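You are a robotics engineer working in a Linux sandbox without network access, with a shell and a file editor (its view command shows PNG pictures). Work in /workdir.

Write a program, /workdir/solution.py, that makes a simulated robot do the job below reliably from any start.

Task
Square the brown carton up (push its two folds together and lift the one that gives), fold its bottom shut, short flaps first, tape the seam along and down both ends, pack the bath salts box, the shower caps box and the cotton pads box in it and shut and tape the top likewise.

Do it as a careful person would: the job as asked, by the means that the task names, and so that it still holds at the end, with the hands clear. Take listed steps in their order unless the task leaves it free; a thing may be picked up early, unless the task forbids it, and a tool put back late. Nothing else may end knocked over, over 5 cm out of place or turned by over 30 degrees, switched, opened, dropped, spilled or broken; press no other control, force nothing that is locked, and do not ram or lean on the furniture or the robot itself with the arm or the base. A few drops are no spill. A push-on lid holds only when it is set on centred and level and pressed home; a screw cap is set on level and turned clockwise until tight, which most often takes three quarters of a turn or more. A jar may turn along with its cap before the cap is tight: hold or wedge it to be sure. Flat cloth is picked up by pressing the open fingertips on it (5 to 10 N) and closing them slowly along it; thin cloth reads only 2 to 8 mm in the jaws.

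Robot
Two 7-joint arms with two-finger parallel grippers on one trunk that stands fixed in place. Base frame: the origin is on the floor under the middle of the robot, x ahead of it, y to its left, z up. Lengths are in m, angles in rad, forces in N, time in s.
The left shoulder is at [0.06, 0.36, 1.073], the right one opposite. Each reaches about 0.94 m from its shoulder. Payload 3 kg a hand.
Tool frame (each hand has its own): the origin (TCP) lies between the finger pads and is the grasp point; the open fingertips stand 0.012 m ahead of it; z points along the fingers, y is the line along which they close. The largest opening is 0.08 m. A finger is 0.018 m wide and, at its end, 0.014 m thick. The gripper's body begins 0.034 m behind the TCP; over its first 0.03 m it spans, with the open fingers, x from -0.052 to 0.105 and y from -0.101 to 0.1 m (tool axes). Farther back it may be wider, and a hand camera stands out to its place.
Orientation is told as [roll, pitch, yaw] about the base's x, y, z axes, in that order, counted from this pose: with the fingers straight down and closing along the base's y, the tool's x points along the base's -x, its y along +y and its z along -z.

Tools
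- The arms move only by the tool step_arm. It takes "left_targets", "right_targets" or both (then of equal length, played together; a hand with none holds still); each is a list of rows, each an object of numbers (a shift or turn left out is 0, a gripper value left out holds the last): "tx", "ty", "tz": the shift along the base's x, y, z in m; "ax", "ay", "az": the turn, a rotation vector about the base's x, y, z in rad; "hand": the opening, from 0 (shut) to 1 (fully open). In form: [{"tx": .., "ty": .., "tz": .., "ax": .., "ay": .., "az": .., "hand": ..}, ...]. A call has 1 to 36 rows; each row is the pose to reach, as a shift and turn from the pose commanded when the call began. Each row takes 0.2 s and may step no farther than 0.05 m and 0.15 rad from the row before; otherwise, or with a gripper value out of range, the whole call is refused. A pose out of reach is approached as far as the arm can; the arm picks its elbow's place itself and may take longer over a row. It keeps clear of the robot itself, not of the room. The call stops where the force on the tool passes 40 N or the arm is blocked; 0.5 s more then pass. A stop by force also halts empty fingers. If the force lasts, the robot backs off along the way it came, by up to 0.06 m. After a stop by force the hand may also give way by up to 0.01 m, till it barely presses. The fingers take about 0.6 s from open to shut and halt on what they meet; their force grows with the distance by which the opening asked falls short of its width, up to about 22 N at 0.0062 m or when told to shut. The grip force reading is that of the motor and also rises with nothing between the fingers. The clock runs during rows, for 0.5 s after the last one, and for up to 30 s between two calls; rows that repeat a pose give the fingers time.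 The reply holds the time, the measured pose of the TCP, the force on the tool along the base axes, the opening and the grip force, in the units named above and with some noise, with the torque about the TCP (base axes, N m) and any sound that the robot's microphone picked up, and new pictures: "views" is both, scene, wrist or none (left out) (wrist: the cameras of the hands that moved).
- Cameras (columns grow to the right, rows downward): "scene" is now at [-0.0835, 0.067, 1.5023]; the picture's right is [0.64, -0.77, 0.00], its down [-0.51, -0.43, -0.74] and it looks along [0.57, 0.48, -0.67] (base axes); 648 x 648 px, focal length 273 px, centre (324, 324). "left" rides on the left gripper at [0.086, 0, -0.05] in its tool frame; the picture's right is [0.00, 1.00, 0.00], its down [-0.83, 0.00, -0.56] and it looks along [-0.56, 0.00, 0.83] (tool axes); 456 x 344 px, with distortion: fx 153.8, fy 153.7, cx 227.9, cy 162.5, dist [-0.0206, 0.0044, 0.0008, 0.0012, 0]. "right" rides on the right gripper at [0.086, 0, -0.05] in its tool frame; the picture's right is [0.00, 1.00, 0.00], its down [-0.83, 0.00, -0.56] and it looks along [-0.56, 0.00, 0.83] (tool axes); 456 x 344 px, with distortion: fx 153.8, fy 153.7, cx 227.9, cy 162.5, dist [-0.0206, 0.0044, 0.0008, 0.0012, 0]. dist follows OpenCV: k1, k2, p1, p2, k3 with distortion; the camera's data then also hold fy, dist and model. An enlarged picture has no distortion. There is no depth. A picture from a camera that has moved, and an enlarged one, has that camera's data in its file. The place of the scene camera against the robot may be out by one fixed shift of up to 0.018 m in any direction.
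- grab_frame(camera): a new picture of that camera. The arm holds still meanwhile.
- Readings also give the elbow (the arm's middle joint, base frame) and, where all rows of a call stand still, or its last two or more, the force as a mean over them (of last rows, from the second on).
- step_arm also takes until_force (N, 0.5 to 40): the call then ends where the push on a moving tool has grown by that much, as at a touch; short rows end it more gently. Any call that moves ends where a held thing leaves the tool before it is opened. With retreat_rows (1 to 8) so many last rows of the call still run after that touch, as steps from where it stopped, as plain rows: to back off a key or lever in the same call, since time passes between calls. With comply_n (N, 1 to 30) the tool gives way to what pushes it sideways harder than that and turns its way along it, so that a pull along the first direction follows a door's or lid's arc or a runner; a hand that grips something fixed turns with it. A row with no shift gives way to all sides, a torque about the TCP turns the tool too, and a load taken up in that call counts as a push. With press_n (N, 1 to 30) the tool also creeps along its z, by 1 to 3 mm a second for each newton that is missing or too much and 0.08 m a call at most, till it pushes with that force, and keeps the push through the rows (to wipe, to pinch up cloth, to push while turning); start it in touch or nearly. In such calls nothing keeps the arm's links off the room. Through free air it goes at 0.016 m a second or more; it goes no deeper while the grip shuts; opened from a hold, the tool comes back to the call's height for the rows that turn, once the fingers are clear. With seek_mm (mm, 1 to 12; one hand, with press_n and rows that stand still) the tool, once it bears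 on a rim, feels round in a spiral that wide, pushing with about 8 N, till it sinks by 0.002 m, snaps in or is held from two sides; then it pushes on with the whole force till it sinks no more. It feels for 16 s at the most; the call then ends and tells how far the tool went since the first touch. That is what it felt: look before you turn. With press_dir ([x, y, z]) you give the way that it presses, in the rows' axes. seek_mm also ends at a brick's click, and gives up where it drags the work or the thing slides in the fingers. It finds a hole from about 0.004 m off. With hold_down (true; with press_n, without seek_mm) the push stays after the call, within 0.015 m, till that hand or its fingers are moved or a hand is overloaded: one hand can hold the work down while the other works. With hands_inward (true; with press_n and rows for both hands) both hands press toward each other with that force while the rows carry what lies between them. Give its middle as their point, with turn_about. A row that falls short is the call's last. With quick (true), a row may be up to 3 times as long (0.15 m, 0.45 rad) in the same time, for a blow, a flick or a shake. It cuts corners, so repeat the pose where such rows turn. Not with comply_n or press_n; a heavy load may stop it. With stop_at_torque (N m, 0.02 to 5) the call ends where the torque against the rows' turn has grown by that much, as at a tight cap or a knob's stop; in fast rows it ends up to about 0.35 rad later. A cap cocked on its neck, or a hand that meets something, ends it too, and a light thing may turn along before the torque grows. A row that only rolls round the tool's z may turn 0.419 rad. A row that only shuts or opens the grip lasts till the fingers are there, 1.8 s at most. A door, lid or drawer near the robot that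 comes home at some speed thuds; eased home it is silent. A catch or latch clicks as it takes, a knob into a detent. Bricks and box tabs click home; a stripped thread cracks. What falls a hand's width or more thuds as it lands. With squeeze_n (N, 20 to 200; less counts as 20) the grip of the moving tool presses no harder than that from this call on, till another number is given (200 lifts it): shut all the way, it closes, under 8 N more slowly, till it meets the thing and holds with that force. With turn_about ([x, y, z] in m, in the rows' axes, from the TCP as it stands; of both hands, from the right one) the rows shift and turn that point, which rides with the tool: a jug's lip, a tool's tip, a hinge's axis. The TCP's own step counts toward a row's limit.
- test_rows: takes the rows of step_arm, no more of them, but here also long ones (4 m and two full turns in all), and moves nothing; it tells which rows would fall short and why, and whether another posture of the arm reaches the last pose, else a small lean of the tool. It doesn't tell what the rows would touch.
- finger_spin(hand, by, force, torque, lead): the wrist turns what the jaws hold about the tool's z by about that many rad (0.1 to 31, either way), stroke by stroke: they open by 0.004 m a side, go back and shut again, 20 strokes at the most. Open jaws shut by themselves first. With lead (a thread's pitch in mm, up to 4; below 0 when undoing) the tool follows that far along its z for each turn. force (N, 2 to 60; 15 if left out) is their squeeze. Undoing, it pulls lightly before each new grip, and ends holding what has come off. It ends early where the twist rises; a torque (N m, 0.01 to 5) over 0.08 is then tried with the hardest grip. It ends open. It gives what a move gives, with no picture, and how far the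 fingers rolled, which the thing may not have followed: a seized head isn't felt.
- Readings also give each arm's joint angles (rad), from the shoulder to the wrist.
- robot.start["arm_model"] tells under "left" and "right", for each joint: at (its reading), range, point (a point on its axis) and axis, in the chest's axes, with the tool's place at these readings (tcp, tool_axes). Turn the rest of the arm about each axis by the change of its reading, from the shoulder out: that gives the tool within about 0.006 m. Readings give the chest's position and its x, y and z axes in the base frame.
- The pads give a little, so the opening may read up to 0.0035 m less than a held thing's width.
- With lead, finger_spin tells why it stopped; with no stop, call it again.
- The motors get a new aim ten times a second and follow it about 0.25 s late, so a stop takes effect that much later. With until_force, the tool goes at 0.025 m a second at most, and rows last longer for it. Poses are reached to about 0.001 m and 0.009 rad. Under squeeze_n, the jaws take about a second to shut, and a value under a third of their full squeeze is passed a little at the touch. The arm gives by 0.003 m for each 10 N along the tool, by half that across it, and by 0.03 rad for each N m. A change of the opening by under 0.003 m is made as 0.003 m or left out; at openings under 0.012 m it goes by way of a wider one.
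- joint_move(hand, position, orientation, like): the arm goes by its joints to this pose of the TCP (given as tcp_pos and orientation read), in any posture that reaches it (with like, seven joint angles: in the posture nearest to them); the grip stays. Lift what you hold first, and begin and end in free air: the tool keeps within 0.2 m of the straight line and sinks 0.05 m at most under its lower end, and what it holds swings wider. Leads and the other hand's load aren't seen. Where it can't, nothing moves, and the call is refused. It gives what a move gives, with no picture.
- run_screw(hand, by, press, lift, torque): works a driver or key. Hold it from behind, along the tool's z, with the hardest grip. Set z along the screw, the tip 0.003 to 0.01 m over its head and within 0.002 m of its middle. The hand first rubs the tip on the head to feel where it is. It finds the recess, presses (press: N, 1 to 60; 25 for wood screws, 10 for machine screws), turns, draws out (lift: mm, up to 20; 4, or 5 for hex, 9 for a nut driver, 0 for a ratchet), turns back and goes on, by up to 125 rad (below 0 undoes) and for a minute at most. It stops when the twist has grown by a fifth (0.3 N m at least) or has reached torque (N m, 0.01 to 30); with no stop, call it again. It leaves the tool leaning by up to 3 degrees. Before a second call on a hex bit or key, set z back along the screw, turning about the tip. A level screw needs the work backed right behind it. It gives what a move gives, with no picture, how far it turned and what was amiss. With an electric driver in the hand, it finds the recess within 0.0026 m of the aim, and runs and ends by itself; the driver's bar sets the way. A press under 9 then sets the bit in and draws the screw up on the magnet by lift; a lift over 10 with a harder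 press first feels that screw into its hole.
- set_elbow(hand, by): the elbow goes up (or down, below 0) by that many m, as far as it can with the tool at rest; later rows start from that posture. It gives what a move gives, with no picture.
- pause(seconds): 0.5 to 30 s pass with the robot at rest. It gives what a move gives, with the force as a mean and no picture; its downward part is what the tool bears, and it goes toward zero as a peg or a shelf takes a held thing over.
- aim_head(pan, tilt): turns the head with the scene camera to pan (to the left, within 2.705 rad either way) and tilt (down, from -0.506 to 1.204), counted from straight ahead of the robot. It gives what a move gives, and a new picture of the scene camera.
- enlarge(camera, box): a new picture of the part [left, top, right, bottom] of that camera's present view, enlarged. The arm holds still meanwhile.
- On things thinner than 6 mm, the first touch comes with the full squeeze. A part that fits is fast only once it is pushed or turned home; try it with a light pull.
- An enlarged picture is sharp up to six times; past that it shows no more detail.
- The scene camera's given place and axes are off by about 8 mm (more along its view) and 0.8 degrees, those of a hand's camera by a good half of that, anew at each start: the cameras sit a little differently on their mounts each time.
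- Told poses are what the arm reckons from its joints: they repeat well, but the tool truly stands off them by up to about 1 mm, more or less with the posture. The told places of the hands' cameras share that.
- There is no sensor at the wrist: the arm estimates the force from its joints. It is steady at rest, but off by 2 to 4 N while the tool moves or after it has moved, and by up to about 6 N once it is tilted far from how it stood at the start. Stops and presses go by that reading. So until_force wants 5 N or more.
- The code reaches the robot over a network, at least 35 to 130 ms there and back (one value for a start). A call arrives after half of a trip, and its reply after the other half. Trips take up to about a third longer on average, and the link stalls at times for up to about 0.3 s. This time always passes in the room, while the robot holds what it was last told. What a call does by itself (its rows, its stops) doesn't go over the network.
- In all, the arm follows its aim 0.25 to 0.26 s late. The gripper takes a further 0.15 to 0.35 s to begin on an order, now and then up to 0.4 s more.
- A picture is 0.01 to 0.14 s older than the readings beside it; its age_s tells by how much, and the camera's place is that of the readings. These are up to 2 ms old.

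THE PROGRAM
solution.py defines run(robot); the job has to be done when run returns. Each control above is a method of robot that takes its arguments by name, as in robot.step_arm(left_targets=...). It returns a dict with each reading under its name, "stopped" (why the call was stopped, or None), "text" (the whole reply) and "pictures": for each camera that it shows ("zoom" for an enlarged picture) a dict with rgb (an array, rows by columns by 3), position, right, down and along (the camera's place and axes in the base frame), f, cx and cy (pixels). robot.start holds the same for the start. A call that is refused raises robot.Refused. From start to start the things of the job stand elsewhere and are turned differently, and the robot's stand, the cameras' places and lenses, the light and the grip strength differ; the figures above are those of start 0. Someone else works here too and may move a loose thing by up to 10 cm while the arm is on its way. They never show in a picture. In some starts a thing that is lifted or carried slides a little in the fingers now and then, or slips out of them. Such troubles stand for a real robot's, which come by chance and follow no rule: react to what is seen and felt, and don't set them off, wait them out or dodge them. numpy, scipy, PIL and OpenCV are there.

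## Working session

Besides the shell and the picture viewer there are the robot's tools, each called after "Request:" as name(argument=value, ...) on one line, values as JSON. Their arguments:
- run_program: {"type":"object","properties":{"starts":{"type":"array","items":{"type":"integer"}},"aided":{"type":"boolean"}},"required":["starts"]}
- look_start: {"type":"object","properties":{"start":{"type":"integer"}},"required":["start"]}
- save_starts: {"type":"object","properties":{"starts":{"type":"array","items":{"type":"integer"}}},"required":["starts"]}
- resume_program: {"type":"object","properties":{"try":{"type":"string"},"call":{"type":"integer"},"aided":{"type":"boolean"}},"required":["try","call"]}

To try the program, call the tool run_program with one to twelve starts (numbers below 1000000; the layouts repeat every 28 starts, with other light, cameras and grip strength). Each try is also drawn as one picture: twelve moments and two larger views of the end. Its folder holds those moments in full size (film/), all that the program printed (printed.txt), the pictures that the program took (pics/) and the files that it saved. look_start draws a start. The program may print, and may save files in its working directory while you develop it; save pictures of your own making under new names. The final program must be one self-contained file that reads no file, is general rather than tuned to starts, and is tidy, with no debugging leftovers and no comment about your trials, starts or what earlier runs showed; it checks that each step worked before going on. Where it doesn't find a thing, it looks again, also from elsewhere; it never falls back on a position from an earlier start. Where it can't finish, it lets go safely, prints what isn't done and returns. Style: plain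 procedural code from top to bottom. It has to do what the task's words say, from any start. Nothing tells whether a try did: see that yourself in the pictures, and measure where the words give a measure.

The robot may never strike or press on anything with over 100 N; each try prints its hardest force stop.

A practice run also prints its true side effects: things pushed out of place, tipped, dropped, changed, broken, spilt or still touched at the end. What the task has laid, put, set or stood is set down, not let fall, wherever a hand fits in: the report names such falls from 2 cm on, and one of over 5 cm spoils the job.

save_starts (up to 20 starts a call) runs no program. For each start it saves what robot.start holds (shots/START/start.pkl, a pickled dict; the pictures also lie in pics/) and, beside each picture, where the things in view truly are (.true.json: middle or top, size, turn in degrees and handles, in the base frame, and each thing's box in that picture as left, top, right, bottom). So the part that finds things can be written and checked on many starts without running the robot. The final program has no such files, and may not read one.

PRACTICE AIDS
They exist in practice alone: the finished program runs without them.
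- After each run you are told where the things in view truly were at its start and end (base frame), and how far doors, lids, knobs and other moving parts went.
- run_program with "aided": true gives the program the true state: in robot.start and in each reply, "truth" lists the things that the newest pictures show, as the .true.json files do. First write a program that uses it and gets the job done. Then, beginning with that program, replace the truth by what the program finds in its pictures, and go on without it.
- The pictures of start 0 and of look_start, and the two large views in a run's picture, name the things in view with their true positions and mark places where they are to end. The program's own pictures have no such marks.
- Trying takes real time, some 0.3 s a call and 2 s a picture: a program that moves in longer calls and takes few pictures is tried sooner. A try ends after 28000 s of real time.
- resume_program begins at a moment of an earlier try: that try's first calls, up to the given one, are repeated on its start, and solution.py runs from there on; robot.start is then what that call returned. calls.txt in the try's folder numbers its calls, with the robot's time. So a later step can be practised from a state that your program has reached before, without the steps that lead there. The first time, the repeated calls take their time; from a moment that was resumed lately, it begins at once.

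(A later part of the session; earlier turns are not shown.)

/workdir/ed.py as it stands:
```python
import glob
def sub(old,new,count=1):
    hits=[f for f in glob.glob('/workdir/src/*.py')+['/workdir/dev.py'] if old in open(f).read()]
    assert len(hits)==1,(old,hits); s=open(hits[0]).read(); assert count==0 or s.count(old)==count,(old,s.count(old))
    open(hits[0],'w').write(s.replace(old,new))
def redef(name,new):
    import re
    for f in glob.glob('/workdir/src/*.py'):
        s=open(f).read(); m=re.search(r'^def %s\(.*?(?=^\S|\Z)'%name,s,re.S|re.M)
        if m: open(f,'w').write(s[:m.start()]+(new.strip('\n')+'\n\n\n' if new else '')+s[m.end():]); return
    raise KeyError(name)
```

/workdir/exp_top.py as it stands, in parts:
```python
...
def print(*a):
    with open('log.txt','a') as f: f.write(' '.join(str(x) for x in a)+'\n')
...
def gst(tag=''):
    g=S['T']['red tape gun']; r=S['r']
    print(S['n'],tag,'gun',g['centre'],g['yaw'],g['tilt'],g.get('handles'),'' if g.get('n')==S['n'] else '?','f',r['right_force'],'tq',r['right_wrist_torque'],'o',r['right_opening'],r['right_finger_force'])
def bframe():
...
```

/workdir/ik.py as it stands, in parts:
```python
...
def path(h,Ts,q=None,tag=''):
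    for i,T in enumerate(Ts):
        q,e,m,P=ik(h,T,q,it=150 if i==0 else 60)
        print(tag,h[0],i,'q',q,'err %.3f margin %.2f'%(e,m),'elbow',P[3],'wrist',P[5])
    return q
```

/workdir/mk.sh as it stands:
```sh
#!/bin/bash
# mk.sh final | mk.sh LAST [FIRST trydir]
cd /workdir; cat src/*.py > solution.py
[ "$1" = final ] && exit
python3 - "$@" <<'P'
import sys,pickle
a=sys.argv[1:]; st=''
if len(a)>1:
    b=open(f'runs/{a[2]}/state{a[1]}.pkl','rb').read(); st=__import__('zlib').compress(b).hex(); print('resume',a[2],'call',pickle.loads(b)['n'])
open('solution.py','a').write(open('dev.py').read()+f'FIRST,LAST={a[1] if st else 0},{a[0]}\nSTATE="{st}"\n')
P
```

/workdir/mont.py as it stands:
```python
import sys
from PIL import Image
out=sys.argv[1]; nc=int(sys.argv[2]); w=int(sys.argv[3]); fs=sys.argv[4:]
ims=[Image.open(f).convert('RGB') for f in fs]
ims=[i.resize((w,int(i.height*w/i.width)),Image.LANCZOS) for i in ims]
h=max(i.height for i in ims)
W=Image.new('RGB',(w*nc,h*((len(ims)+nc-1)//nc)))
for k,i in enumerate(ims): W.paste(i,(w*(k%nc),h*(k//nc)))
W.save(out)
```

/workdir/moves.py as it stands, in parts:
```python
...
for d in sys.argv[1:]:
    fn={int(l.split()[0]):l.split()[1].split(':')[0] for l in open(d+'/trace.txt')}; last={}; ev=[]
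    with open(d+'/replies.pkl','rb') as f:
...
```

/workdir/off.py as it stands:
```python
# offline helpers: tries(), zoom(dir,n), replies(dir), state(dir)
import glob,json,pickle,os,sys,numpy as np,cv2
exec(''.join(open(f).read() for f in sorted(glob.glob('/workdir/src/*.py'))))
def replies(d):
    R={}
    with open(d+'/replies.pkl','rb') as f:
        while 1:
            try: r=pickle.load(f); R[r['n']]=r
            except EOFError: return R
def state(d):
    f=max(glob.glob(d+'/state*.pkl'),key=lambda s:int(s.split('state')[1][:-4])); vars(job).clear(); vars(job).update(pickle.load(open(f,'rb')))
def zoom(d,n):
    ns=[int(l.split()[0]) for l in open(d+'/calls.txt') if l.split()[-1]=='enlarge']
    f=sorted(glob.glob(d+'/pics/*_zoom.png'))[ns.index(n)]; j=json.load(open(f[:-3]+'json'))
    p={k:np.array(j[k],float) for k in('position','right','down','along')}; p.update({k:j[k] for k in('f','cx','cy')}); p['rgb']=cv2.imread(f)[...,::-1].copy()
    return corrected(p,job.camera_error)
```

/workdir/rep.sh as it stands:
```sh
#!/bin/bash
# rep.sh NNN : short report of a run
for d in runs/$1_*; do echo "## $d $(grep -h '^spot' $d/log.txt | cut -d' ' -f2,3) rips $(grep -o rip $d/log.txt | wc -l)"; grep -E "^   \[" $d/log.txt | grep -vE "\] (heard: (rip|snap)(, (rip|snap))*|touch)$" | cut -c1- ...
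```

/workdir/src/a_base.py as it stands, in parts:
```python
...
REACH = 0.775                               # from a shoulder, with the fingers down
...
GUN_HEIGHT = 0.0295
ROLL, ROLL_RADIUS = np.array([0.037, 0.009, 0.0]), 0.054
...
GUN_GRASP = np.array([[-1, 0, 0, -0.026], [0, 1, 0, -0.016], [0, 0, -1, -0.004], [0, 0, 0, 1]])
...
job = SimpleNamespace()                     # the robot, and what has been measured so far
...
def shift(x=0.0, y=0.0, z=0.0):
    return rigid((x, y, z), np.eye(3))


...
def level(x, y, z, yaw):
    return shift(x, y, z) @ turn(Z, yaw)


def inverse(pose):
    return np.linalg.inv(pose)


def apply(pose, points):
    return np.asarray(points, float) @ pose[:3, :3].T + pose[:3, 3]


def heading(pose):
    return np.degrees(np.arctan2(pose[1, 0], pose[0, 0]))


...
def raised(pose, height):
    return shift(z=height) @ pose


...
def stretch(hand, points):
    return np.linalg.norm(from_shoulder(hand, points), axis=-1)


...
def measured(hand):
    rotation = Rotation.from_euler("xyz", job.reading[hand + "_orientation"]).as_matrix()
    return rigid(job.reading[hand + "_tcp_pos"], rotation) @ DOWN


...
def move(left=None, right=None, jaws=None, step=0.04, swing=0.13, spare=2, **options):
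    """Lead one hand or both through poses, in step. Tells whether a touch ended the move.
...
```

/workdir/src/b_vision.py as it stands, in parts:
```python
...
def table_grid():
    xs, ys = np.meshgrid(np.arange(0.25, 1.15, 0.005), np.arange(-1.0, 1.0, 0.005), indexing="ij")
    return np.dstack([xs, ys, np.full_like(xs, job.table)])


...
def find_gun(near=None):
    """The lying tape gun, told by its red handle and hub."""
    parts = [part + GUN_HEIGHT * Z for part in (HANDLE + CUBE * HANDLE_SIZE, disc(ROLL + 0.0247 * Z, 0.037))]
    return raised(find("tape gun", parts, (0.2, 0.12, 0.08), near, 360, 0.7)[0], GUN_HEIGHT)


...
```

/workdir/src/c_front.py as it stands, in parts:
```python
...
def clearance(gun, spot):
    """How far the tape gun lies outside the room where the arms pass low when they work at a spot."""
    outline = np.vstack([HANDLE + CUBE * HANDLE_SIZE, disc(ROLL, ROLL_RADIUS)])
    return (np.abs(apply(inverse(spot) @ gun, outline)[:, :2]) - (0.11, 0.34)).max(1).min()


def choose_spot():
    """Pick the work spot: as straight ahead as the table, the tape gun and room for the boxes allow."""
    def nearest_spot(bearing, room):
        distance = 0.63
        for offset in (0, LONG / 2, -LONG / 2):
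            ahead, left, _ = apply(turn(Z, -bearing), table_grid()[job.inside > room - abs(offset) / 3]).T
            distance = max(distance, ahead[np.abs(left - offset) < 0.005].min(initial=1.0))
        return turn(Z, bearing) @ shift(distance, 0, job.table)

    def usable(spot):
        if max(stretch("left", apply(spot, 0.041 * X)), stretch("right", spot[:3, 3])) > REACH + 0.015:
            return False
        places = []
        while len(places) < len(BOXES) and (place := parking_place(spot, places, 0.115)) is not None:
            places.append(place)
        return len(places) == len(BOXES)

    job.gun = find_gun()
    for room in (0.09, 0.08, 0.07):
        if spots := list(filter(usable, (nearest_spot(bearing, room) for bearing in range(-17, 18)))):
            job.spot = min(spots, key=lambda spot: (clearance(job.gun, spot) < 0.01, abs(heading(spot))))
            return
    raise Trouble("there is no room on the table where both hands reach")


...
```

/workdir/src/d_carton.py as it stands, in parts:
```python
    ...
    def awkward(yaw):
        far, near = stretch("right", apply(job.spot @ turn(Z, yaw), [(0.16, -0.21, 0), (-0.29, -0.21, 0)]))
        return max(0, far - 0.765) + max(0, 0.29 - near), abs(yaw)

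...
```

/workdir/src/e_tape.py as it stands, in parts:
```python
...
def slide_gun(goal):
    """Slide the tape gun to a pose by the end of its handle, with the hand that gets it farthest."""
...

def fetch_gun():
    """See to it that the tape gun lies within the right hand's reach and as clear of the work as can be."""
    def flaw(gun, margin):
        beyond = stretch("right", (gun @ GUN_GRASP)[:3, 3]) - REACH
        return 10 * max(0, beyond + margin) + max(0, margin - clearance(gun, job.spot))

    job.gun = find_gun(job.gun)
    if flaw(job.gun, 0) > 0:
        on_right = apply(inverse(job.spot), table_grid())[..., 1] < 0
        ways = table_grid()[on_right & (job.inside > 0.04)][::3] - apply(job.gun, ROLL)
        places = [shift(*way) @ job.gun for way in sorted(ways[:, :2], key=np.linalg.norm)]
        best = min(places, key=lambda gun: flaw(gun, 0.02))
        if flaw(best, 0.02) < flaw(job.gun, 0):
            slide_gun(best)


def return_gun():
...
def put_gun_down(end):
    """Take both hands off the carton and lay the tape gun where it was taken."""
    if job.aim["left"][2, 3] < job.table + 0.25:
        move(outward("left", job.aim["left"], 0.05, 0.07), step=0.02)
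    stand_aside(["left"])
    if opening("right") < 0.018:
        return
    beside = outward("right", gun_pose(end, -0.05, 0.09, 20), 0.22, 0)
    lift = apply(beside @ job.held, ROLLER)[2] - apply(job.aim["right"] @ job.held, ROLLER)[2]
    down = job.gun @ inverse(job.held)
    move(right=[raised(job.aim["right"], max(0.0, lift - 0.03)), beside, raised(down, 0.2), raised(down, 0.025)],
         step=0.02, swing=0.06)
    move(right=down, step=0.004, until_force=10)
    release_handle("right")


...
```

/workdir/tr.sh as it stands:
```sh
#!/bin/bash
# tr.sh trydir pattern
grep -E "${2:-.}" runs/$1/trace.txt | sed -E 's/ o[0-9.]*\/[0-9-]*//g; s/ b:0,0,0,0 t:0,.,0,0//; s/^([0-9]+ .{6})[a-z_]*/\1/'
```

```bash
cd /workdir && python3 - <<'E'
from ed import *
redef('fetch_gun','''
def fetch_gun():
    """See to it that the tape gun lies within the right hand's reach and as clear of the work as can be."""
    def flaw(gun, margin):
        beyond = stretch("right", (gun @ GUN_GRASP)[:3, 3]) - REACH
        return 10 * max(0, beyond + margin / 2) + max(0, margin - clearance(gun, job.spot))

    job.gun = find_gun(job.gun)
    if flaw(job.gun, 0) > 0:
        on_right = apply(inverse(job.spot), table_grid())[..., 1] < 0
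        places = [level(x, y, job.table + GUN_HEIGHT, heading(like)) @ shift(*-ROLL)
                  for x, y, _ in table_grid()[on_right & (job.inside > 0.04)][::3] for like in (job.gun, job.spot)]
        best = min(places, key=lambda gun: (flaw(gun, 0.02), np.linalg.norm(gun - job.gun)))
        if flaw(best, 0.02) < flaw(job.gun, 0):
            slide_gun(best)
''')
sub('''            job.spot = min(spots, key=lambda spot: (clearance(job.gun, spot) < 0.01, abs(heading(spot))))
''','''            job.spot = min(spots, key=awkward)
''')
sub('''    job.gun = find_gun()
    for room''','''    def awkward(spot):
        return clearance(job.gun, spot) < 0.01, abs(heading(spot)) + 400 * np.linalg.norm(spot[:2, 3])

    job.gun = find_gun()
    for room''')
sub('''    move(right=[raised(job.aim["right"], max(0.0, lift - 0.03)), beside, raised(down, 0.2), raised(down, 0.025)],
         step=0.02, swing=0.06)
''','''    way = [raised(job.aim["right"], max(0.0, lift - 0.03)), beside, shift(-0.03, 0, 0.2) @ down, raised(down, 0.025)]
    move(right=way, step=0.02, swing=0.06)
''')
E
./mk.sh 14
```

```text
(no output)
```

Request:
run_program(starts=[0,10,11,12,13,16,17,20], aided=true)

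```text
start 0: the program ran to its end; ended at 1142 s after 485 calls; force stops 0; side effects: none; picture: runs/056_start0/film.png
truly, at the start (base frame, m): brown carton middle [0.63, 0.398, 0.744], turned -51.0 degrees; bath salts box middle [0.478, 0.563, 0.768], turned 1.0 degrees; brown carton inside top [0.598, 0.371, 0.816], turned -51.0 degrees; shower caps box middle [0.319, 0.675, 0.759], turned -53.0 degrees; cotton pads box middle [0.555, 0.757, 0.77], turned 44.0 degrees; brown carton left bottom flap middle [0.546, 0.374, 0.751], turned to 0.0 degrees (shut 90.0, open 0.0); brown carton back bottom flap middle [0.654, 0.237, 0.753], turned to 0.0 degrees (shut 90.0, open 0.0); brown carton right bottom flap middle [0.68, 0.212, 0.747], turned to -0.0 degrees (shut 90.0, open 0.0); brown carton left wall middle [0.608, 0.425, 0.751], turned to 2.0 degrees (shut 90.0, open 0.0); brown carton front bottom flap middle [0.565, 0.345, 0.744], turned to 0.0 degrees (shut 90.0, open 0.0); brown carton left top flap middle [0.67, 0.476, 0.751], turned to 0.0 degrees (shut 90.0, open 0.0); brown carton front top flap middle [0.695, 0.451, 0.744], turned to 0.0 degrees (shut 90.0, open 0.0); brown carton back wall middle [0.719, 0.29, 0.753], turned to 178.0 degrees (shut 90.0, open 0.0)
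truly, at the end (base frame, m): brown carton middle [0.622, 0.124, 0.792], turned 169.0 degrees; bath salts box middle [0.681, 0.184, 0.775], turned -11.0 degrees; brown carton inside top [0.635, 0.194, 0.75], turned 169.0 degrees; shower caps box middle [0.68, 0.186, 0.816], turned -11.0 degrees; cotton pads box middle [0.582, 0.2, 0.777], turned 169.0 degrees; brown carton right top flap middle [0.562, 0.21, 0.837], turned to 90.0 degrees (shut 90.0, open 0.0); brown carton right wall middle [0.527, 0.215, 0.792], turned to 87.3 degrees (shut 90.0, open 0.0)
truly, parts that move: brown carton left bottom flap turns from 90 (shut) to 0 (open) degrees: 0 at the start, 0 to 158.2 on the way, 89.7 at the end; brown carton back bottom flap turns from 90 (shut) to 0 (open) degrees: 0 at the start, 0 to 90.4 on the way, 90 at the end; brown carton right bottom flap turns from 90 (shut) to 0 (open) degrees: -0 at the start, -0 to 154.5 on the way, 89.7 at the end; brown carton left wall turns from 90 (shut) to 0 (open) degrees: 2 at the start, 2 to 133.4 on the way, 87.3 at the end; brown carton front bottom flap turns from 90 (shut) to 0 (open) degrees: 0 at the start, -0.4 to 90.5 on the way, 90 at the end; brown carton left top flap turns from 90 (shut) to 0 (open) degrees: 0 at the start, 0 to 93.3 on the way, 90 at the end; brown carton front top flap turns from 90 (shut) to 0 (open) degrees: 0 at the start, -87.5 to 90.3 on the way, 90.3 at the end; brown carton back wall turns from 90 (shut) to 0 (open) degrees: 178 at the start, 46.6 to 178 on the way, 92.7 at the end

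start 10: the program ran to its end; ended at 754 s after 350 calls; force stops 0; side effects: none; picture: runs/056_start10/film.png
truly, at the start (base frame, m): brown carton middle [0.609, -0.102, 0.736], turned -110.0 degrees; bath salts box middle [0.546, 0.114, 0.759], turned -6.0 degrees; brown carton inside top [0.569, -0.088, 0.808], turned -110.0 degrees; shower caps box middle [0.7, 0.113, 0.75], turned 104.0 degrees; cotton pads box middle [0.467, -0.004, 0.761], turned -143.0 degrees; brown carton back wall middle [0.561, -0.233, 0.745], turned to 178.0 degrees (shut 90.0, open 0.0); brown carton back top flap middle [0.64, -0.262, 0.745], turned to 0.0 degrees (shut 90.0, open 0.0); brown carton back bottom flap middle [0.482, -0.205, 0.745], turned to 0.0 degrees (shut 90.0, open 0.0); brown carton front top flap middle [0.687, -0.13, 0.736], turned to 0.0 degrees (shut 90.0, open 0.0); red tape gun middle [0.66, -0.457, 0.763], turned 25.0 degrees; brown carton front bottom flap middle [0.53, -0.073, 0.736], turned to 0.0 degrees (shut 90.0, open 0.0); brown carton left wall middle [0.62, -0.069, 0.742], turned to 2.0 degrees (shut 90.0, open 0.0); brown carton left top flap middle [0.696, -0.096, 0.742], turned to 0.0 degrees (shut 90.0, open 0.0); brown carton left bottom flap middle [0.545, -0.042, 0.742], turned to 0.0 degrees (shut 90.0, open 0.0)
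truly, at the end (base frame, m): brown carton middle [0.634, -0.069, 0.784], turned 179.0 degrees; bath salts box middle [0.688, 0.001, 0.767], turned -1.0 degrees; brown carton inside top [0.636, 0.003, 0.742], turned 179.0 degrees; shower caps box middle [0.687, 0.002, 0.807], turned 178.0 degrees; cotton pads box middle [0.588, 0.002, 0.768], turned -2.0 degrees; red tape gun middle [0.656, -0.455, 0.763], turned 25.0 degrees; brown carton back top flap middle [0.632, 0.039, 0.832], turned to 90.3 degrees (shut 90.0, open 0.0)
truly, parts that move: brown carton back wall turns from 90 (shut) to 0 (open) degrees: 178 at the start, 46.5 to 178 on the way, 91.8 at the end; brown carton back top flap turns from 90 (shut) to 0 (open) degrees: 0 at the start, -88.4 to 90.3 on the way, 90.3 at the end; brown carton back bottom flap turns from 90 (shut) to 0 (open) degrees: 0 at the start, 0 to 90.5 on the way, 90 at the end; brown carton front top flap turns from 90 (shut) to 0 (open) degrees: 0 at the start, -88.3 to 90.3 on the way, 90.3 at the end; brown carton front bottom flap turns from 90 (shut) to 0 (open) degrees: 0 at the start, 0 to 90.5 on the way, 90 at the end; brown carton left wall turns from 90 (shut) to 0 (open) degrees: 2 at the start, 2 to 133.5 on the way, 88.2 at the end; brown carton left top flap turns from 90 (shut) to 0 (open) degrees: 0 at the start, 0 to 93.3 on the way, 90 at the end; brown carton left bottom flap turns from 90 (shut) to 0 (open) degrees: 0 at the start, 0 to 153.3 on the way, 89.7 at the end

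start 11: the program ran to its end; ended at 35 s after 33 calls; force stops 0; side effects: none; picture: runs/056_start11/film.png
truly, at the start (base frame, m): brown carton middle [0.686, -0.339, 0.746], turned -135.0 degrees; bath salts box middle [0.608, -0.138, 0.769], turned 16.0 degrees; brown carton inside top [0.656, -0.31, 0.818], turned -135.0 degrees; shower caps box middle [0.623, -0.012, 0.76], turned 57.0 degrees; cotton pads box middle [0.763, -0.087, 0.771], turned -67.0 degrees; brown carton right bottom flap middle [0.506, -0.407, 0.748], turned to -0.0 degrees (shut 90.0, open 0.0); brown carton back bottom flap middle [0.528, -0.38, 0.755], turned to 0.0 degrees (shut 90.0, open 0.0); brown carton back wall middle [0.587, -0.439, 0.755], turned to 178.0 degrees (shut 90.0, open 0.0); brown carton front bottom flap middle [0.626, -0.28, 0.746], turned to 0.0 degrees (shut 90.0, open 0.0); brown carton back top flap middle [0.647, -0.498, 0.755], turned to 0.0 degrees (shut 90.0, open 0.0); brown carton left bottom flap middle [0.654, -0.258, 0.752], turned to 0.0 degrees (shut 90.0, open 0.0); brown carton left wall middle [0.71, -0.315, 0.752], turned to 2.0 degrees (shut 90.0, open 0.0); brown carton front top flap middle [0.745, -0.398, 0.746], turned to 0.0 degrees (shut 90.0, open 0.0); brown carton left top flap middle [0.767, -0.371, 0.752], turned to 0.0 degrees (shut 90.0, open 0.0)
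truly, at the end (base frame, m): brown carton middle [0.686, -0.339, 0.746], turned -135.0 degrees; bath salts box middle [0.608, -0.138, 0.769], turned 16.0 degrees; brown carton inside top [0.656, -0.31, 0.818], turned -135.0 degrees; shower caps box middle [0.623, -0.012, 0.76], turned 57.0 degrees; cotton pads box middle [0.763, -0.087, 0.771], turned -67.0 degrees; brown carton right bottom flap middle [0.506, -0.407, 0.748], turned to -0.0 degrees (shut 90.0, open 0.0); brown carton back bottom flap middle [0.528, -0.38, 0.755], turned to 0.0 degrees (shut 90.0, open 0.0); brown carton back wall middle [0.587, -0.439, 0.755], turned to 178.0 degrees (shut 90.0, open 0.0)
truly, parts that move: brown carton right bottom flap turns from 90 (shut) to 0 (open) degrees: -0 at the start, -0 to -0 on the way, -0 at the end; brown carton back bottom flap turns from 90 (shut) to 0 (open) degrees: 0 at the start, 0 to 0 on the way, 0 at the end; brown carton back wall turns from 90 (shut) to 0 (open) degrees: 178 at the start, 178 to 178 on the way, 178 at the end; brown carton front bottom flap turns from 90 (shut) to 0 (open) degrees: 0 at the start, 0 to 0 on the way, 0 at the end; brown carton back top flap turns from 90 (shut) to 0 (open) degrees: 0 at the start, 0 to 0 on the way, 0 at the end; brown carton left bottom flap turns from 90 (shut) to 0 (open) degrees: 0 at the start, 0 to 0 on the way, 0 at the end; brown carton left wall turns from 90 (shut) to 0 (open) degrees: 2 at the start, 2 to 2 on the way, 2 at the end; brown carton front top flap turns from 90 (shut) to 0 (open) degrees: 0 at the start, 0 to 0 on the way, 0 at the end

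start 12: the program ran to its end; ended at 752 s after 349 calls; force stops 0; side effects: none; picture: runs/056_start12/film.png
truly, at the start (base frame, m): brown carton middle [0.625, -0.21, 0.737], turned -95.0 degrees; bath salts box middle [0.671, 0.048, 0.761], turned 170.0 degrees; brown carton inside top [0.583, -0.206, 0.809], turned -95.0 degrees; shower caps box middle [0.756, -0.065, 0.752], turned 151.0 degrees; cotton pads box middle [0.77, 0.115, 0.763], turned -156.0 degrees; brown carton back wall middle [0.614, -0.349, 0.746], turned to 178.0 degrees (shut 90.0, open 0.0); brown carton back bottom flap middle [0.53, -0.342, 0.746], turned to 0.0 degrees (shut 90.0, open 0.0); brown carton back top flap middle [0.697, -0.356, 0.746], turned to 0.0 degrees (shut 90.0, open 0.0); brown carton front bottom flap middle [0.541, -0.203, 0.737], turned to 0.0 degrees (shut 90.0, open 0.0); brown carton left wall middle [0.628, -0.175, 0.744], turned to 2.0 degrees (shut 90.0, open 0.0); brown carton left bottom flap middle [0.548, -0.168, 0.744], turned to 0.0 degrees (shut 90.0, open 0.0); brown carton front top flap middle [0.709, -0.217, 0.737], turned to 0.0 degrees (shut 90.0, open 0.0); red tape gun middle [0.596, -0.544, 0.765], turned 19.0 degrees; brown carton left top flap middle [0.708, -0.181, 0.744], turned to 0.0 degrees (shut 90.0, open 0.0); leaflet middle [0.99, -0.225, 0.868], turned -93.0 degrees
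truly, at the end (base frame, m): brown carton middle [0.634, -0.071, 0.785], turned -180.0 degrees; bath salts box middle [0.682, -0.002, 0.768], turned 179.0 degrees; brown carton inside top [0.634, 0.001, 0.743], turned -180.0 degrees; shower caps box middle [0.68, 0.0, 0.809], turned 180.0 degrees; cotton pads box middle [0.583, -0.002, 0.77], turned -1.0 degrees; red tape gun middle [0.594, -0.539, 0.765], turned 18.0 degrees; brown carton back top flap middle [0.627, 0.037, 0.833], turned to 90.3 degrees (shut 90.0, open 0.0); brown carton front top flap middle [0.634, -0.035, 0.833], turned to 90.3 degrees (shut 90.0, open 0.0); brown carton back wall middle [0.627, 0.073, 0.785], turned to 92.8 degrees (shut 90.0, open 0.0)
truly, parts that move: brown carton back wall turns from 90 (shut) to 0 (open) degrees: 178 at the start, 47.1 to 178 on the way, 92.8 at the end; brown carton back bottom flap turns from 90 (shut) to 0 (open) degrees: 0 at the start, 0 to 90.5 on the way, 90 at the end; brown carton back top flap turns from 90 (shut) to 0 (open) degrees: 0 at the start, -88.2 to 90.3 on the way, 90.3 at the end; brown carton front bottom flap turns from 90 (shut) to 0 (open) degrees: 0 at the start, -0.2 to 90.4 on the way, 90 at the end; brown carton left wall turns from 90 (shut) to 0 (open) degrees: 2 at the start, 2 to 132.9 on the way, 87.2 at the end; brown carton left bottom flap turns from 90 (shut) to 0 (open) degrees: 0 at the start, 0 to 155.3 on the way, 89.7 at the end; brown carton front top flap turns from 90 (shut) to 0 (open) degrees: 0 at the start, -88.7 to 90.3 on the way, 90.3 at the end; brown carton left top flap turns from 90 (shut) to 0 (open) degrees: 0 at the start, 0 to 93.3 on the way, 90 at the end

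start 13: the program ran to its end; ended at 740 s after 338 calls; force stops 0; side effects: none; picture: runs/056_start13/film.png
truly, at the start (base frame, m): brown carton middle [0.657, -0.141, 0.743], turned -77.0 degrees; bath salts box middle [0.578, 0.057, 0.766], turned -108.0 degrees; brown carton inside top [0.616, -0.151, 0.814], turned -77.0 degrees; shower caps box middle [0.668, 0.214, 0.757], turned -118.0 degrees; cotton pads box middle [0.684, 0.069, 0.768], turned 17.0 degrees; brown carton back bottom flap middle [0.608, -0.296, 0.752], turned to 0.0 degrees (shut 90.0, open 0.0); brown carton front bottom flap middle [0.576, -0.16, 0.743], turned to 0.0 degrees (shut 90.0, open 0.0); brown carton left bottom flap middle [0.571, -0.125, 0.749], turned to 0.0 degrees (shut 90.0, open 0.0); brown carton back wall middle [0.69, -0.277, 0.752], turned to 178.0 degrees (shut 90.0, open 0.0); brown carton left wall middle [0.649, -0.107, 0.749], turned to 2.0 degrees (shut 90.0, open 0.0); brown carton back top flap middle [0.772, -0.257, 0.752], turned to 0.0 degrees (shut 90.0, open 0.0); brown carton front top flap middle [0.739, -0.121, 0.743], turned to 0.0 degrees (shut 90.0, open 0.0); brown carton left top flap middle [0.727, -0.088, 0.749], turned to 0.0 degrees (shut 90.0, open 0.0)
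truly, at the end (base frame, m): brown carton middle [0.633, -0.07, 0.791], turned -180.0 degrees; bath salts box middle [0.681, 0.001, 0.773], turned 3.0 degrees; brown carton inside top [0.633, 0.002, 0.749], turned -180.0 degrees; shower caps box middle [0.681, 0.003, 0.814], turned 0.0 degrees; cotton pads box middle [0.587, 0.0, 0.775], turned -179.0 degrees; brown carton back top flap middle [0.626, 0.038, 0.839], turned to 90.3 degrees (shut 90.0, open 0.0); brown carton back wall middle [0.626, 0.073, 0.791], turned to 92.7 degrees (shut 90.0, open 0.0); red tape gun middle [0.767, -0.525, 0.77], turned 40.0 degrees; brown carton front top flap middle [0.633, -0.034, 0.839], turned to 90.3 degrees (shut 90.0, open 0.0)
truly, parts that move: brown carton back bottom flap turns from 90 (shut) to 0 (open) degrees: 0 at the start, 0 to 90.4 on the way, 90 at the end; brown carton front bottom flap turns from 90 (shut) to 0 (open) degrees: 0 at the start, -0.2 to 90.5 on the way, 90 at the end; brown carton left bottom flap turns from 90 (shut) to 0 (open) degrees: 0 at the start, 0 to 160.6 on the way, 89.7 at the end; brown carton back wall turns from 90 (shut) to 0 (open) degrees: 178 at the start, 47 to 178 on the way, 92.7 at the end; brown carton left wall turns from 90 (shut) to 0 (open) degrees: 2 at the start, 2 to 133 on the way, 87.3 at the end; brown carton back top flap turns from 90 (shut) to 0 (open) degrees: 0 at the start, -87.8 to 90.3 on the way, 90.3 at the end; brown carton front top flap turns from 90 (shut) to 0 (open) degrees: 0 at the start, -88.8 to 90.3 on the way, 90.3 at the end; brown carton left top flap turns from 90 (shut) to 0 (open) degrees: 0 at the start, 0 to 93.1 on the way, 90 at the end

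start 16: the program ran to its end; ended at 719 s after 334 calls; force stops 0; side effects: none; picture: runs/056_start16/film.png
truly, at the start (base frame, m): bath salts box middle [0.627, 0.09, 0.757], turned 158.0 degrees; brown carton inside top [0.652, -0.141, 0.805], turned -97.0 degrees; shower caps box middle [0.636, 0.223, 0.748], turned 13.0 degrees; cotton pads box middle [0.779, 0.185, 0.759], turned -93.0 degrees; brown carton back bottom flap middle [0.594, -0.276, 0.742], turned to 0.0 degrees (shut 90.0, open 0.0); brown carton back wall middle [0.677, -0.285, 0.742], turned to 178.0 degrees (shut 90.0, open 0.0); brown carton back top flap middle [0.76, -0.295, 0.742], turned to 0.0 degrees (shut 90.0, open 0.0); brown carton front bottom flap middle [0.61, -0.137, 0.734], turned to 0.0 degrees (shut 90.0, open 0.0); red tape gun middle [0.72, -0.474, 0.761], turned 9.0 degrees; brown carton left bottom flap middle [0.618, -0.102, 0.74], turned to 0.0 degrees (shut 90.0, open 0.0); brown carton left wall middle [0.698, -0.112, 0.74], turned to 2.0 degrees (shut 90.0, open 0.0); brown carton front top flap middle [0.777, -0.156, 0.734], turned to 0.0 degrees (shut 90.0, open 0.0); brown carton left top flap middle [0.777, -0.121, 0.74], turned to 0.0 degrees (shut 90.0, open 0.0)
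truly, at the end (base frame, m): brown carton middle [0.634, -0.072, 0.782], turned -180.0 degrees; bath salts box middle [0.682, -0.001, 0.764], turned 180.0 degrees; brown carton inside top [0.633, 0.0, 0.74], turned -180.0 degrees; shower caps box middle [0.681, 0.001, 0.805], turned 0.0 degrees; cotton pads box middle [0.584, -0.003, 0.766], turned 180.0 degrees; red tape gun middle [0.718, -0.469, 0.761], turned 9.0 degrees; brown carton back top flap middle [0.627, 0.036, 0.83], turned to 90.3 degrees (shut 90.0, open 0.0); brown carton front top flap middle [0.634, -0.036, 0.83], turned to 90.3 degrees (shut 90.0, open 0.0); brown carton back wall middle [0.627, 0.072, 0.782], turned to 92.8 degrees (shut 90.0, open 0.0)
truly, parts that move: brown carton back bottom flap turns from 90 (shut) to 0 (open) degrees: 0 at the start, 0 to 90.5 on the way, 90 at the end; brown carton back wall turns from 90 (shut) to 0 (open) degrees: 178 at the start, 46.8 to 178 on the way, 92.8 at the end; brown carton back top flap turns from 90 (shut) to 0 (open) degrees: 0 at the start, -88.6 to 90.3 on the way, 90.3 at the end; brown carton front bottom flap turns from 90 (shut) to 0 (open) degrees: 0 at the start, 0 to 90.4 on the way, 90 at the end; brown carton left bottom flap turns from 90 (shut) to 0 (open) degrees: 0 at the start, 0 to 153.6 on the way, 89.7 at the end; brown carton left wall turns from 90 (shut) to 0 (open) degrees: 2 at the start, 2 to 133.2 on the way, 87.2 at the end; brown carton front top flap turns from 90 (shut) to 0 (open) degrees: 0 at the start, -88.4 to 90.3 on the way, 90.3 at the end; brown carton left top flap turns from 90 (shut) to 0 (open) degrees: 0 at the start, 0 to 93.3 on the way, 90 at the end

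start 17: the program ran to its end; ended at 747 s after 354 calls; force stops 0; side effects: none; picture: runs/056_start17/film.png
truly, at the start (base frame, m): bath salts box middle [0.72, 0.155, 0.765], turned 47.0 degrees; brown carton inside top [0.564, -0.358, 0.814], turned -74.0 degrees; shower caps box middle [0.867, -0.086, 0.756], turned -9.0 degrees; cotton pads box middle [0.64, -0.108, 0.767], turned 27.0 degrees; brown carton left bottom flap middle [0.518, -0.335, 0.748], turned to 0.0 degrees (shut 90.0, open 0.0); brown carton front bottom flap middle [0.524, -0.37, 0.742], turned to 0.0 degrees (shut 90.0, open 0.0); brown carton back bottom flap middle [0.562, -0.504, 0.751], turned to 0.0 degrees (shut 90.0, open 0.0); brown carton left wall middle [0.594, -0.313, 0.748], turned to 2.0 degrees (shut 90.0, open 0.0); brown carton back wall middle [0.643, -0.481, 0.751], turned to 178.0 degrees (shut 90.0, open 0.0); brown carton left top flap middle [0.671, -0.291, 0.748], turned to 0.0 degrees (shut 90.0, open 0.0); brown carton front top flap middle [0.685, -0.324, 0.742], turned to 0.0 degrees (shut 90.0, open 0.0); brown carton back top flap middle [0.723, -0.458, 0.751], turned to 0.0 degrees (shut 90.0, open 0.0)
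truly, at the end (base frame, m): brown carton middle [0.628, -0.002, 0.79], turned 2.0 degrees; bath salts box middle [0.68, -0.076, 0.772], turned 2.0 degrees; brown carton inside top [0.631, -0.074, 0.748], turned 2.0 degrees; shower caps box middle [0.679, -0.074, 0.813], turned 2.0 degrees; cotton pads box middle [0.58, -0.081, 0.774], turned -178.0 degrees; brown carton front top flap middle [0.63, -0.038, 0.838], turned to 90.3 degrees (shut 90.0, open 0.0)
truly, parts that move: brown carton left bottom flap turns from 90 (shut) to 0 (open) degrees: 0 at the start, 0 to 156.1 on the way, 89.7 at the end; brown carton front bottom flap turns from 90 (shut) to 0 (open) degrees: 0 at the start, -0.1 to 90.4 on the way, 90 at the end; brown carton back bottom flap turns from 90 (shut) to 0 (open) degrees: 0 at the start, 0 to 90.5 on the way, 90 at the end; brown carton left wall turns from 90 (shut) to 0 (open) degrees: 2 at the start, 2 to 133.2 on the way, 91.6 at the end; brown carton back wall turns from 90 (shut) to 0 (open) degrees: 178 at the start, 46.8 to 178 on the way, 88.4 at the end; brown carton left top flap turns from 90 (shut) to 0 (open) degrees: 0 at the start, 0 to 116.3 on the way, 90 at the end; brown carton front top flap turns from 90 (shut) to 0 (open) degrees: 0 at the start, -88.6 to 90.3 on the way, 90.3 at the end; brown carton back top flap turns from 90 (shut) to 0 (open) degrees: 0 at the start, -88.5 to 90.3 on the way, 90.3 at the end

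start 20: the program ran to its end; ended at 765 s after 366 calls; force stops 0; side effects: none; picture: runs/056_start20/film.png
truly, at the start (base frame, m): brown carton middle [0.709, -0.12, 0.742], turned -96.0 degrees; bath salts box middle [0.674, 0.093, 0.765], turned -123.0 degrees; brown carton inside top [0.667, -0.116, 0.813], turned -96.0 degrees; shower caps box middle [0.708, 0.252, 0.756], turned 159.0 degrees; cotton pads box middle [0.86, 0.141, 0.767], turned 135.0 degrees; brown carton back bottom flap middle [0.612, -0.251, 0.751], turned to 0.0 degrees (shut 90.0, open 0.0); brown carton right bottom flap middle [0.612, -0.287, 0.744], turned to -0.0 degrees (shut 90.0, open 0.0); brown carton back wall middle [0.695, -0.26, 0.751], turned to 178.0 degrees (shut 90.0, open 0.0); brown carton front bottom flap middle [0.626, -0.112, 0.742], turned to 0.0 degrees (shut 90.0, open 0.0); brown carton back top flap middle [0.779, -0.268, 0.751], turned to 0.0 degrees (shut 90.0, open 0.0); brown carton left bottom flap middle [0.633, -0.078, 0.748], turned to 0.0 degrees (shut 90.0, open 0.0); brown carton left wall middle [0.713, -0.086, 0.748], turned to 2.0 degrees (shut 90.0, open 0.0); brown carton front top flap middle [0.793, -0.129, 0.742], turned to 0.0 degrees (shut 90.0, open 0.0); red tape gun middle [0.741, -0.507, 0.769], turned 35.0 degrees; brown carton left top flap middle [0.792, -0.093, 0.748], turned to 0.0 degrees (shut 90.0, open 0.0)
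truly, at the end (base frame, m): brown carton middle [0.634, -0.069, 0.79], turned 180.0 degrees; bath salts box middle [0.683, 0.0, 0.772], turned -1.0 degrees; brown carton inside top [0.634, 0.003, 0.748], turned 180.0 degrees; shower caps box middle [0.682, 0.001, 0.813], turned 179.0 degrees; cotton pads box middle [0.585, 0.001, 0.774], turned 0.0 degrees; red tape gun middle [0.74, -0.503, 0.769], turned 35.0 degrees; brown carton back top flap middle [0.628, 0.039, 0.838], turned to 90.3 degrees (shut 90.0, open 0.0); brown carton back wall middle [0.628, 0.074, 0.79], turned to 92.8 degrees (shut 90.0, open 0.0); brown carton front top flap middle [0.634, -0.034, 0.838], turned to 90.3 degrees (shut 90.0, open 0.0)
truly, parts that move: brown carton back bottom flap turns from 90 (shut) to 0 (open) degrees: 0 at the start, 0 to 90.4 on the way, 90 at the end; brown carton right bottom flap turns from 90 (shut) to 0 (open) degrees: -0 at the start, -0 to 154.9 on the way, 92.1 at the end; brown carton back wall turns from 90 (shut) to 0 (open) degrees: 178 at the start, 46.9 to 178 on the way, 92.8 at the end; brown carton front bottom flap turns from 90 (shut) to 0 (open) degrees: 0 at the start, -0.1 to 90.5 on the way, 90 at the end; brown carton back top flap turns from 90 (shut) to 0 (open) degrees: 0 at the start, -88.7 to 90.3 on the way, 90.3 at the end; brown carton left bottom flap turns from 90 (shut) to 0 (open) degrees: 0 at the start, 0 to 155.9 on the way, 89.7 at the end; brown carton left wall turns from 90 (shut) to 0 (open) degrees: 2 at the start, 2 to 133.1 on the way, 87.2 at the end; brown carton front top flap turns from 90 (shut) to 0 (open) degrees: 0 at the start, -88.3 to 90.3 on the way, 90.3 at the end
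```

```bash
cd /workdir && ./rep.sh 056;  grep -h "^tape" runs/056_*/log.txt | tr '\n' ';'
```

```text
## runs/056_start0 (624,191,742) 17 rips 56
   [312] right hand out of reach, approached as far as the arm can: row 12 (row 12: joint 2, 6 at its end (1 is at the shoulder); short by 0.01 m and 0.052 rad)
   [352] the left forearm leant on something, up to 6 N / heard: rip, rip
   [353] right hand out of reach, approached as far as the arm can: row 14 (row 14: joint 2, 6 at its end (1 is at the shoulder); short by 0.009 m and 0.052 rad) / the left forearm leant on 
   [394] right hand out of reach, approached as far as the arm can: row 13 (row 13: joint 2, 6 at its end (1 is at the shoulder); short by 0.007 m and 0.035 rad)
== END @485 t1141 w93 b:89,89,90,90 t:90,90,90,90
## runs/056_start10 (630,0,734) 0 rips 24
   [332] heard: thud / stopped in row 20 (right hand): the held thing left the tool
== END @350 t754 w92 b:89,94,90,90 t:90,88,90,90
## runs/056_start11  rips 0
FAIL @32 Trouble('there is no room on the table where both hands reach') [('choose_spot', 629)] w178 b:0,0,0,0 t:0,-,0,0 
## runs/056_start12 (630,0,735) 0 rips 24
== END @349 t751 w93 b:89,93,90,90 t:90,88,90,90
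## runs/056_start13 (630,0,740) 0 rips 24
   [185] stopped in row 26 (right hand): the held thing left the tool
== END @338 t739 w93 b:89,91,90,90 t:90,88,90,90
## runs/056_start16 (630,0,731) 0 rips 24
== END @334 t718 w93 b:89,94,90,90 t:90,88,90,90
## runs/056_start17 (625,-77,739) -7 rips 24
== END @354 t747 w88 b:89,89,90,90 t:90,90,90,90
## runs/056_start20 (630,0,739) 0 rips 25
   [61] stopped in row 4 (left hand): the held thing left the tool
== END @366 t764 w93 b:89,92,90,90 t:90,88,90,90
tape True held (-2,0,2,0,-8,0);tape True held (-1,0,3,0,-3,0);tape True held (-3,0,3,0,6,0);tape True held (-3,0,3,0,18,0);tape True held (-2,0,3,0,10,0);tape True held (-2,0,3,0,12,0);tape True held (-2,0,3,0,8,0);tape True held (-3,0,3,0,8,0);tape True held (-1,0,2,0,9,0);tape True held (-2,0,2,0,11,0);tape True held (-2,0,4,0,30,0);tape True held (-1,0,1,0,8,0);tape True held (-2,0,3,0,3,0);tape True held (-2,0,2,0,20,0);
```

```bash
cd /workdir; ./tr.sh 056_start10 | awk '$1>=329 && $1<=350' | cut -c1-90; sed -n '/\[332/,$p' runs/056_start10/log.txt | cut -c1-100;  ./tr.sh 056_start13 | awk '$1>=183 && $1<=187' | cut -c1-90; grep "tape g" runs/056_start13/log.txt; cat runs/056_start11/log.txt | cut -c1-100; cat > /tmp/s0.py <<'E'
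import sys; sys.path.insert(0,'/workdir')
from off import *
state(sys.argv[1]); ins=np.float32(job.inside)
im=cv2.cvtColor(np.uint8(np.clip(ins*1200,0,200)+50*job.top),cv2.COLOR_GRAY2BGR); g=table_grid()
for h,c in(('left',(0,0,255)),('right',(255,0,0))): im[np.abs(stretch(h,g)-REACH)<.003]=c
im[::20,::20]=(0,255,255)
cv2.imwrite('/tmp/map.png',cv2.resize(im[::-1,::-1],None,fx=2.5,fy=2.5,interpolation=0))
E
python3 /tmp/s0.py runs/056_start11;  python3 mont.py pics/m.png 2 648 /tmp/map.png $(ls runs/056_start11/pics/*scene.png | tail -1)
```

```text
329 withdr:236 L(500,379,1086) f(1,-2,-1) R(422,7,1055) f(0,1,-5) w92 b:89,94,90,90 t:90,8
331 put_gu:1056 L(501,380,1086) f(0,-2,-2) R(585,-370,1018) f(0,0,-3) w92 b:89,94,90,90 t:
332 put_gu:1056 L(500,380,1086) f(0,-2,-1) R(621,-480,883) f(0,0,0) w92 b:89,94,90,90 t:90
333 withdr:236 L(500,380,1086) f(2,-1,0) R(500,-380,1086) f(-1,1,-2) w92 b:89,94,90,90 t:9
338 take_h:968 L(500,381,1087) f(0,-2,1) R(479,-653,906) f(-1,0,0) w92 b:89,94,90,90 t:90,
340 take_h:973 L(500,380,1087) f(0,-1,0) R(503,-598,816) f(-3,1,-1) w92 b:89,94,90,90 t:90
341 take_h:974 L(500,380,1087) f(0,-1,0) R(503,-598,766) f(-2,1,0) w92 b:89,94,90,90 t:90,
342 take_h:975 L(500,380,1087) f(0,-1,0) R(503,-598,766) f(-2,1,0) w92 b:89,94,90,90 t:90,
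343 take_h:976 L(500,380,1087) f(0,-1,0) R(512,-592,766) f(-3,0,1) w92 b:89,94,90,90 t:90,
344 take_h:977 L(500,380,1087) f(0,-1,0) R(512,-593,766) f(-3,0,0) w92 b:89,94,90,90 t:90,
345 take_h:978 L(500,380,1087) f(0,-1,0) R(512,-593,766) f(-2,-2,1) w92 b:89,94,90,90 t:90
346 slide_:1008 L(500,380,1087) f(0,-1,0) R(548,-525,766) f(-3,-1,1) w92 b:89,94,90,90 t:9
347 releas:988 L(500,380,1087) f(0,-1,0) R(547,-525,766) f(-2,0,0) w92 b:89,94,90,90 t:90,
348 releas:989 L(500,380,1087) f(0,-1,0) R(541,-528,866) f(-1,0,-1) w92 b:89,94,90,90 t:90
349 withdr:236 L(500,380,1087) f(0,-1,1) R(499,-379,1086) f(0,0,-2) w92 b:89,94,90,90 t:90
   [332] heard: thud / stopped in row 20 (right hand): the held thing left the tool
335 CARTON (635,3) -1 q0.96 [ -1.  89.  87.  95. 103.] err(2,0) -0.2 w92 b:89,94,90,90 t:90,88,90,90
tape True held (-3,0,3,0,18,0)
== 14 leave the tape gun where it was @336 t731
337 tape g (611,-510) 32 q0.98 err(-1,1) -0.7 z0.3
339 tape g (611,-510) 33 q0.97 err(-1,1) -0.5 z0.3
350 tape g (655,-455) 25 q0.98 err(-1,0) 0.2 z0.3
== END @350 t754 w92 b:89,94,90,90 t:90,88,90,90
184 put_gu:1056 L(500,380,1092) f(0,-1,0) R(647,-398,1059) f(-1,1,-2) w93 b:97,91,90,90 t:
185 put_gu:1056 L(500,380,1092) f(0,0,0) R(752,-541,806) f(-2,0,3) w93 b:97,91,90,90 t:0,0
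186 withdr:236 L(500,380,1092) f(0,0,0) R(499,-381,1092) f(-1,0,-2) w93 b:97,91,90,90 t:0,
33 tape g (762,-511) 34 q0.98 err(-1,2) -0.3 z-1.1
== 4 bring the tape gun within reach @94 t124
95 tape g (762,-511) 34 q0.98 err(-1,2) -0.3 z-1.1
148 tape g (762,-511) 34 q0.98 err(-1,2) -0.2 z-1.1
150 tape g (762,-511) 34 q0.98 err(-1,2) -0.2 z-1.1
293 tape g (769,-525) 40 q0.97 err(-1,1) 0.2 z-1.1
295 tape g (769,-525) 40 q0.98 err(-1,1) 0.1 z-1.1
== 14 leave the tape gun where it was @337 t739
338 tape g (767,-524) 40 q0.96 err(0,1) -0.1 z-1.1
== 0 calibrate the scene camera @0 t0
== 1 feel the table @19 t15
24 carton (640,-394) 47 q0.94 err(4,-5) 1.6 z-4.0
   [26] touch
29 carton (637,-392) 47 q0.92 err(0,-4) 1.6 z-0.3
== 2 choose a work spot @30 t33
32 tape g (587,-715) 13 q0.96 err(-1,1) -0.0 z-0.3
FAIL @32 Trouble('there is no room on the table where both hands reach') [('choose_spot', 629)] w178
```

View /workdir/pics/m.png

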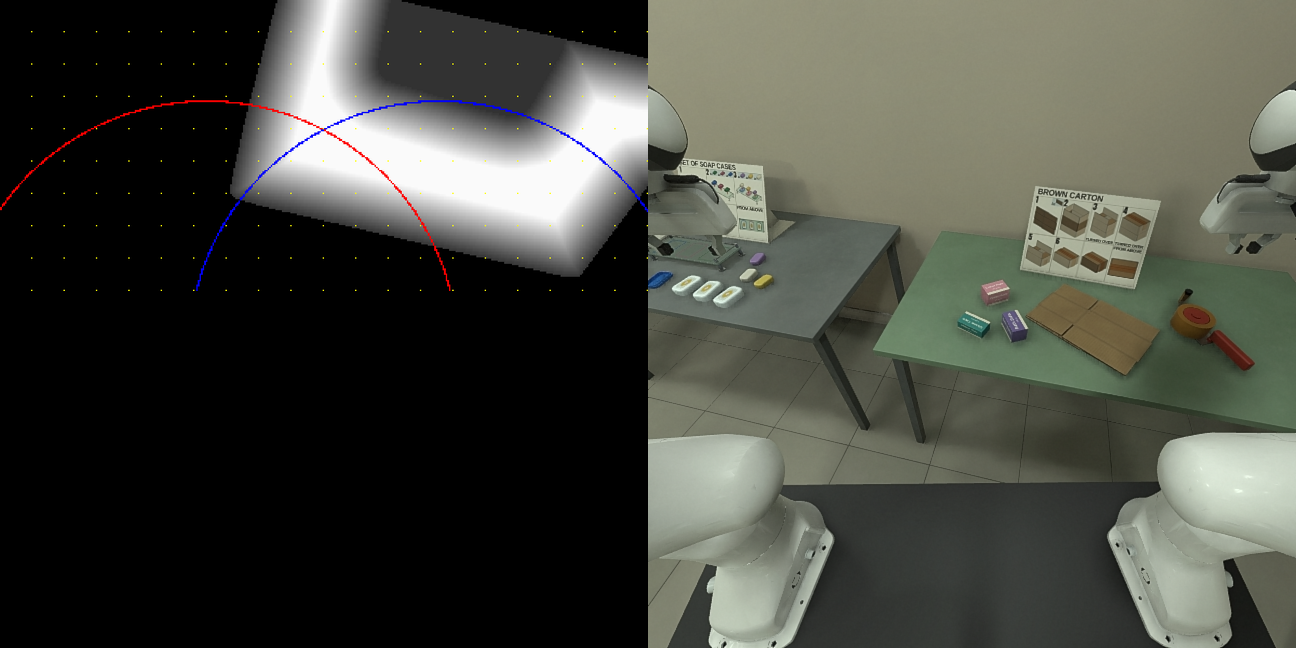

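```bash
cd /workdir && cat > /tmp/g2.py <<'E'
import sys; sys.path.insert(0,'/workdir')
from off import *
for d in sys.argv[1:]:
    R=replies(d); fn={int(l.split()[0]):l.split()[1] for l in open(d+'/trace.txt')}; print(d[5:],end=': ')
    last=''
    for n,r in R.items():
        f=fn.get(n,'')
        if (f.startswith('put_gun') and int(f.split(':')[1])>=1054 and fn.get(n+1,'')[:7]!='release') and r['right_opening']>.015:
            job.reading=r; t=r['truth']['red tape gun']; G=inverse(measured('right')@inverse(GUN_GRASP)); c,h=apply(G,t['centre']),apply(G,t['handles'][0])
            print(n,'F%.0f'%r['right_finger_force'],(1000*c[[0,2]]).round().astype(int),'p%.0f'%(1000*(h-c)[2]),end=' | ')
    print()
E
python3 /tmp/g2.py runs/056_start{10,12,13,16,17,20}; grep -h "left the tool" runs/0{49,5?}_*/log.txt | cut -c1-90; grep -l "left the tool" runs/0{49,5?}_*/log.txt
```

```text
056_start10: 182 F36 [ 3 -1] p-0 | 183 F36 [2 0] p-0 | 331 F36 [ 3 -1] p1 | 
056_start12: 191 F38 [2 0] p-0 | 192 F38 [ 2 -1] p1 | 341 F38 [ 2 -1] p1 | 342 F38 [ 2 -1] p1 | 
056_start13: 184 F33 [1 0] p0 | 329 F33 [ 1 -1] p0 | 330 F34 [1 0] p1 | 
056_start16: 176 F43 [1 1] p1 | 177 F42 [2 1] p1 | 325 F43 [2 0] p1 | 326 F43 [3 0] p1 | 
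056_start17: 192 F28 [ 2 -1] p4 | 193 F28 [ 2 -1] p3 | 345 F27 [2 0] p1 | 346 F28 [3 0] p2 | 
056_start20: 199 F22 [ 2 -1] p1 | 200 F22 [ 3 -7] p16 | 357 F22 [ 3 -1] p4 | 358 F23 [ 3 -6] p17 | 
   [63] stopped in row 3 (left hand): the held thing left the tool
FAIL @63 Trouble('stopped in row 3 (left hand): the held thing left the tool; the commande
   [198] stopped in row 1 (left hand): the held thing left the tool
FAIL @198 Trouble('stopped in row 1 (left hand): the held thing left the tool; the command
   [69] stopped in row 8 (left hand): the held thing left the tool
   [119] stopped in row 7 (left hand): the held thing left the tool
   [131] stopped in row 12 (left hand): the held thing left the tool
   [211] stopped in row 5 (left hand): the held thing left the tool
   [332] heard: thud / stopped in row 20 (right hand): the held thing left the tool
   [185] stopped in row 26 (right hand): the held thing left the tool
   [61] stopped in row 4 (left hand): the held thing left the tool
runs/049_start23/log.txt
runs/049_start9/log.txt
runs/050_start2/log.txt
runs/050_start9/log.txt
runs/056_start10/log.txt
runs/056_start13/log.txt
runs/056_start20/log.txt
```

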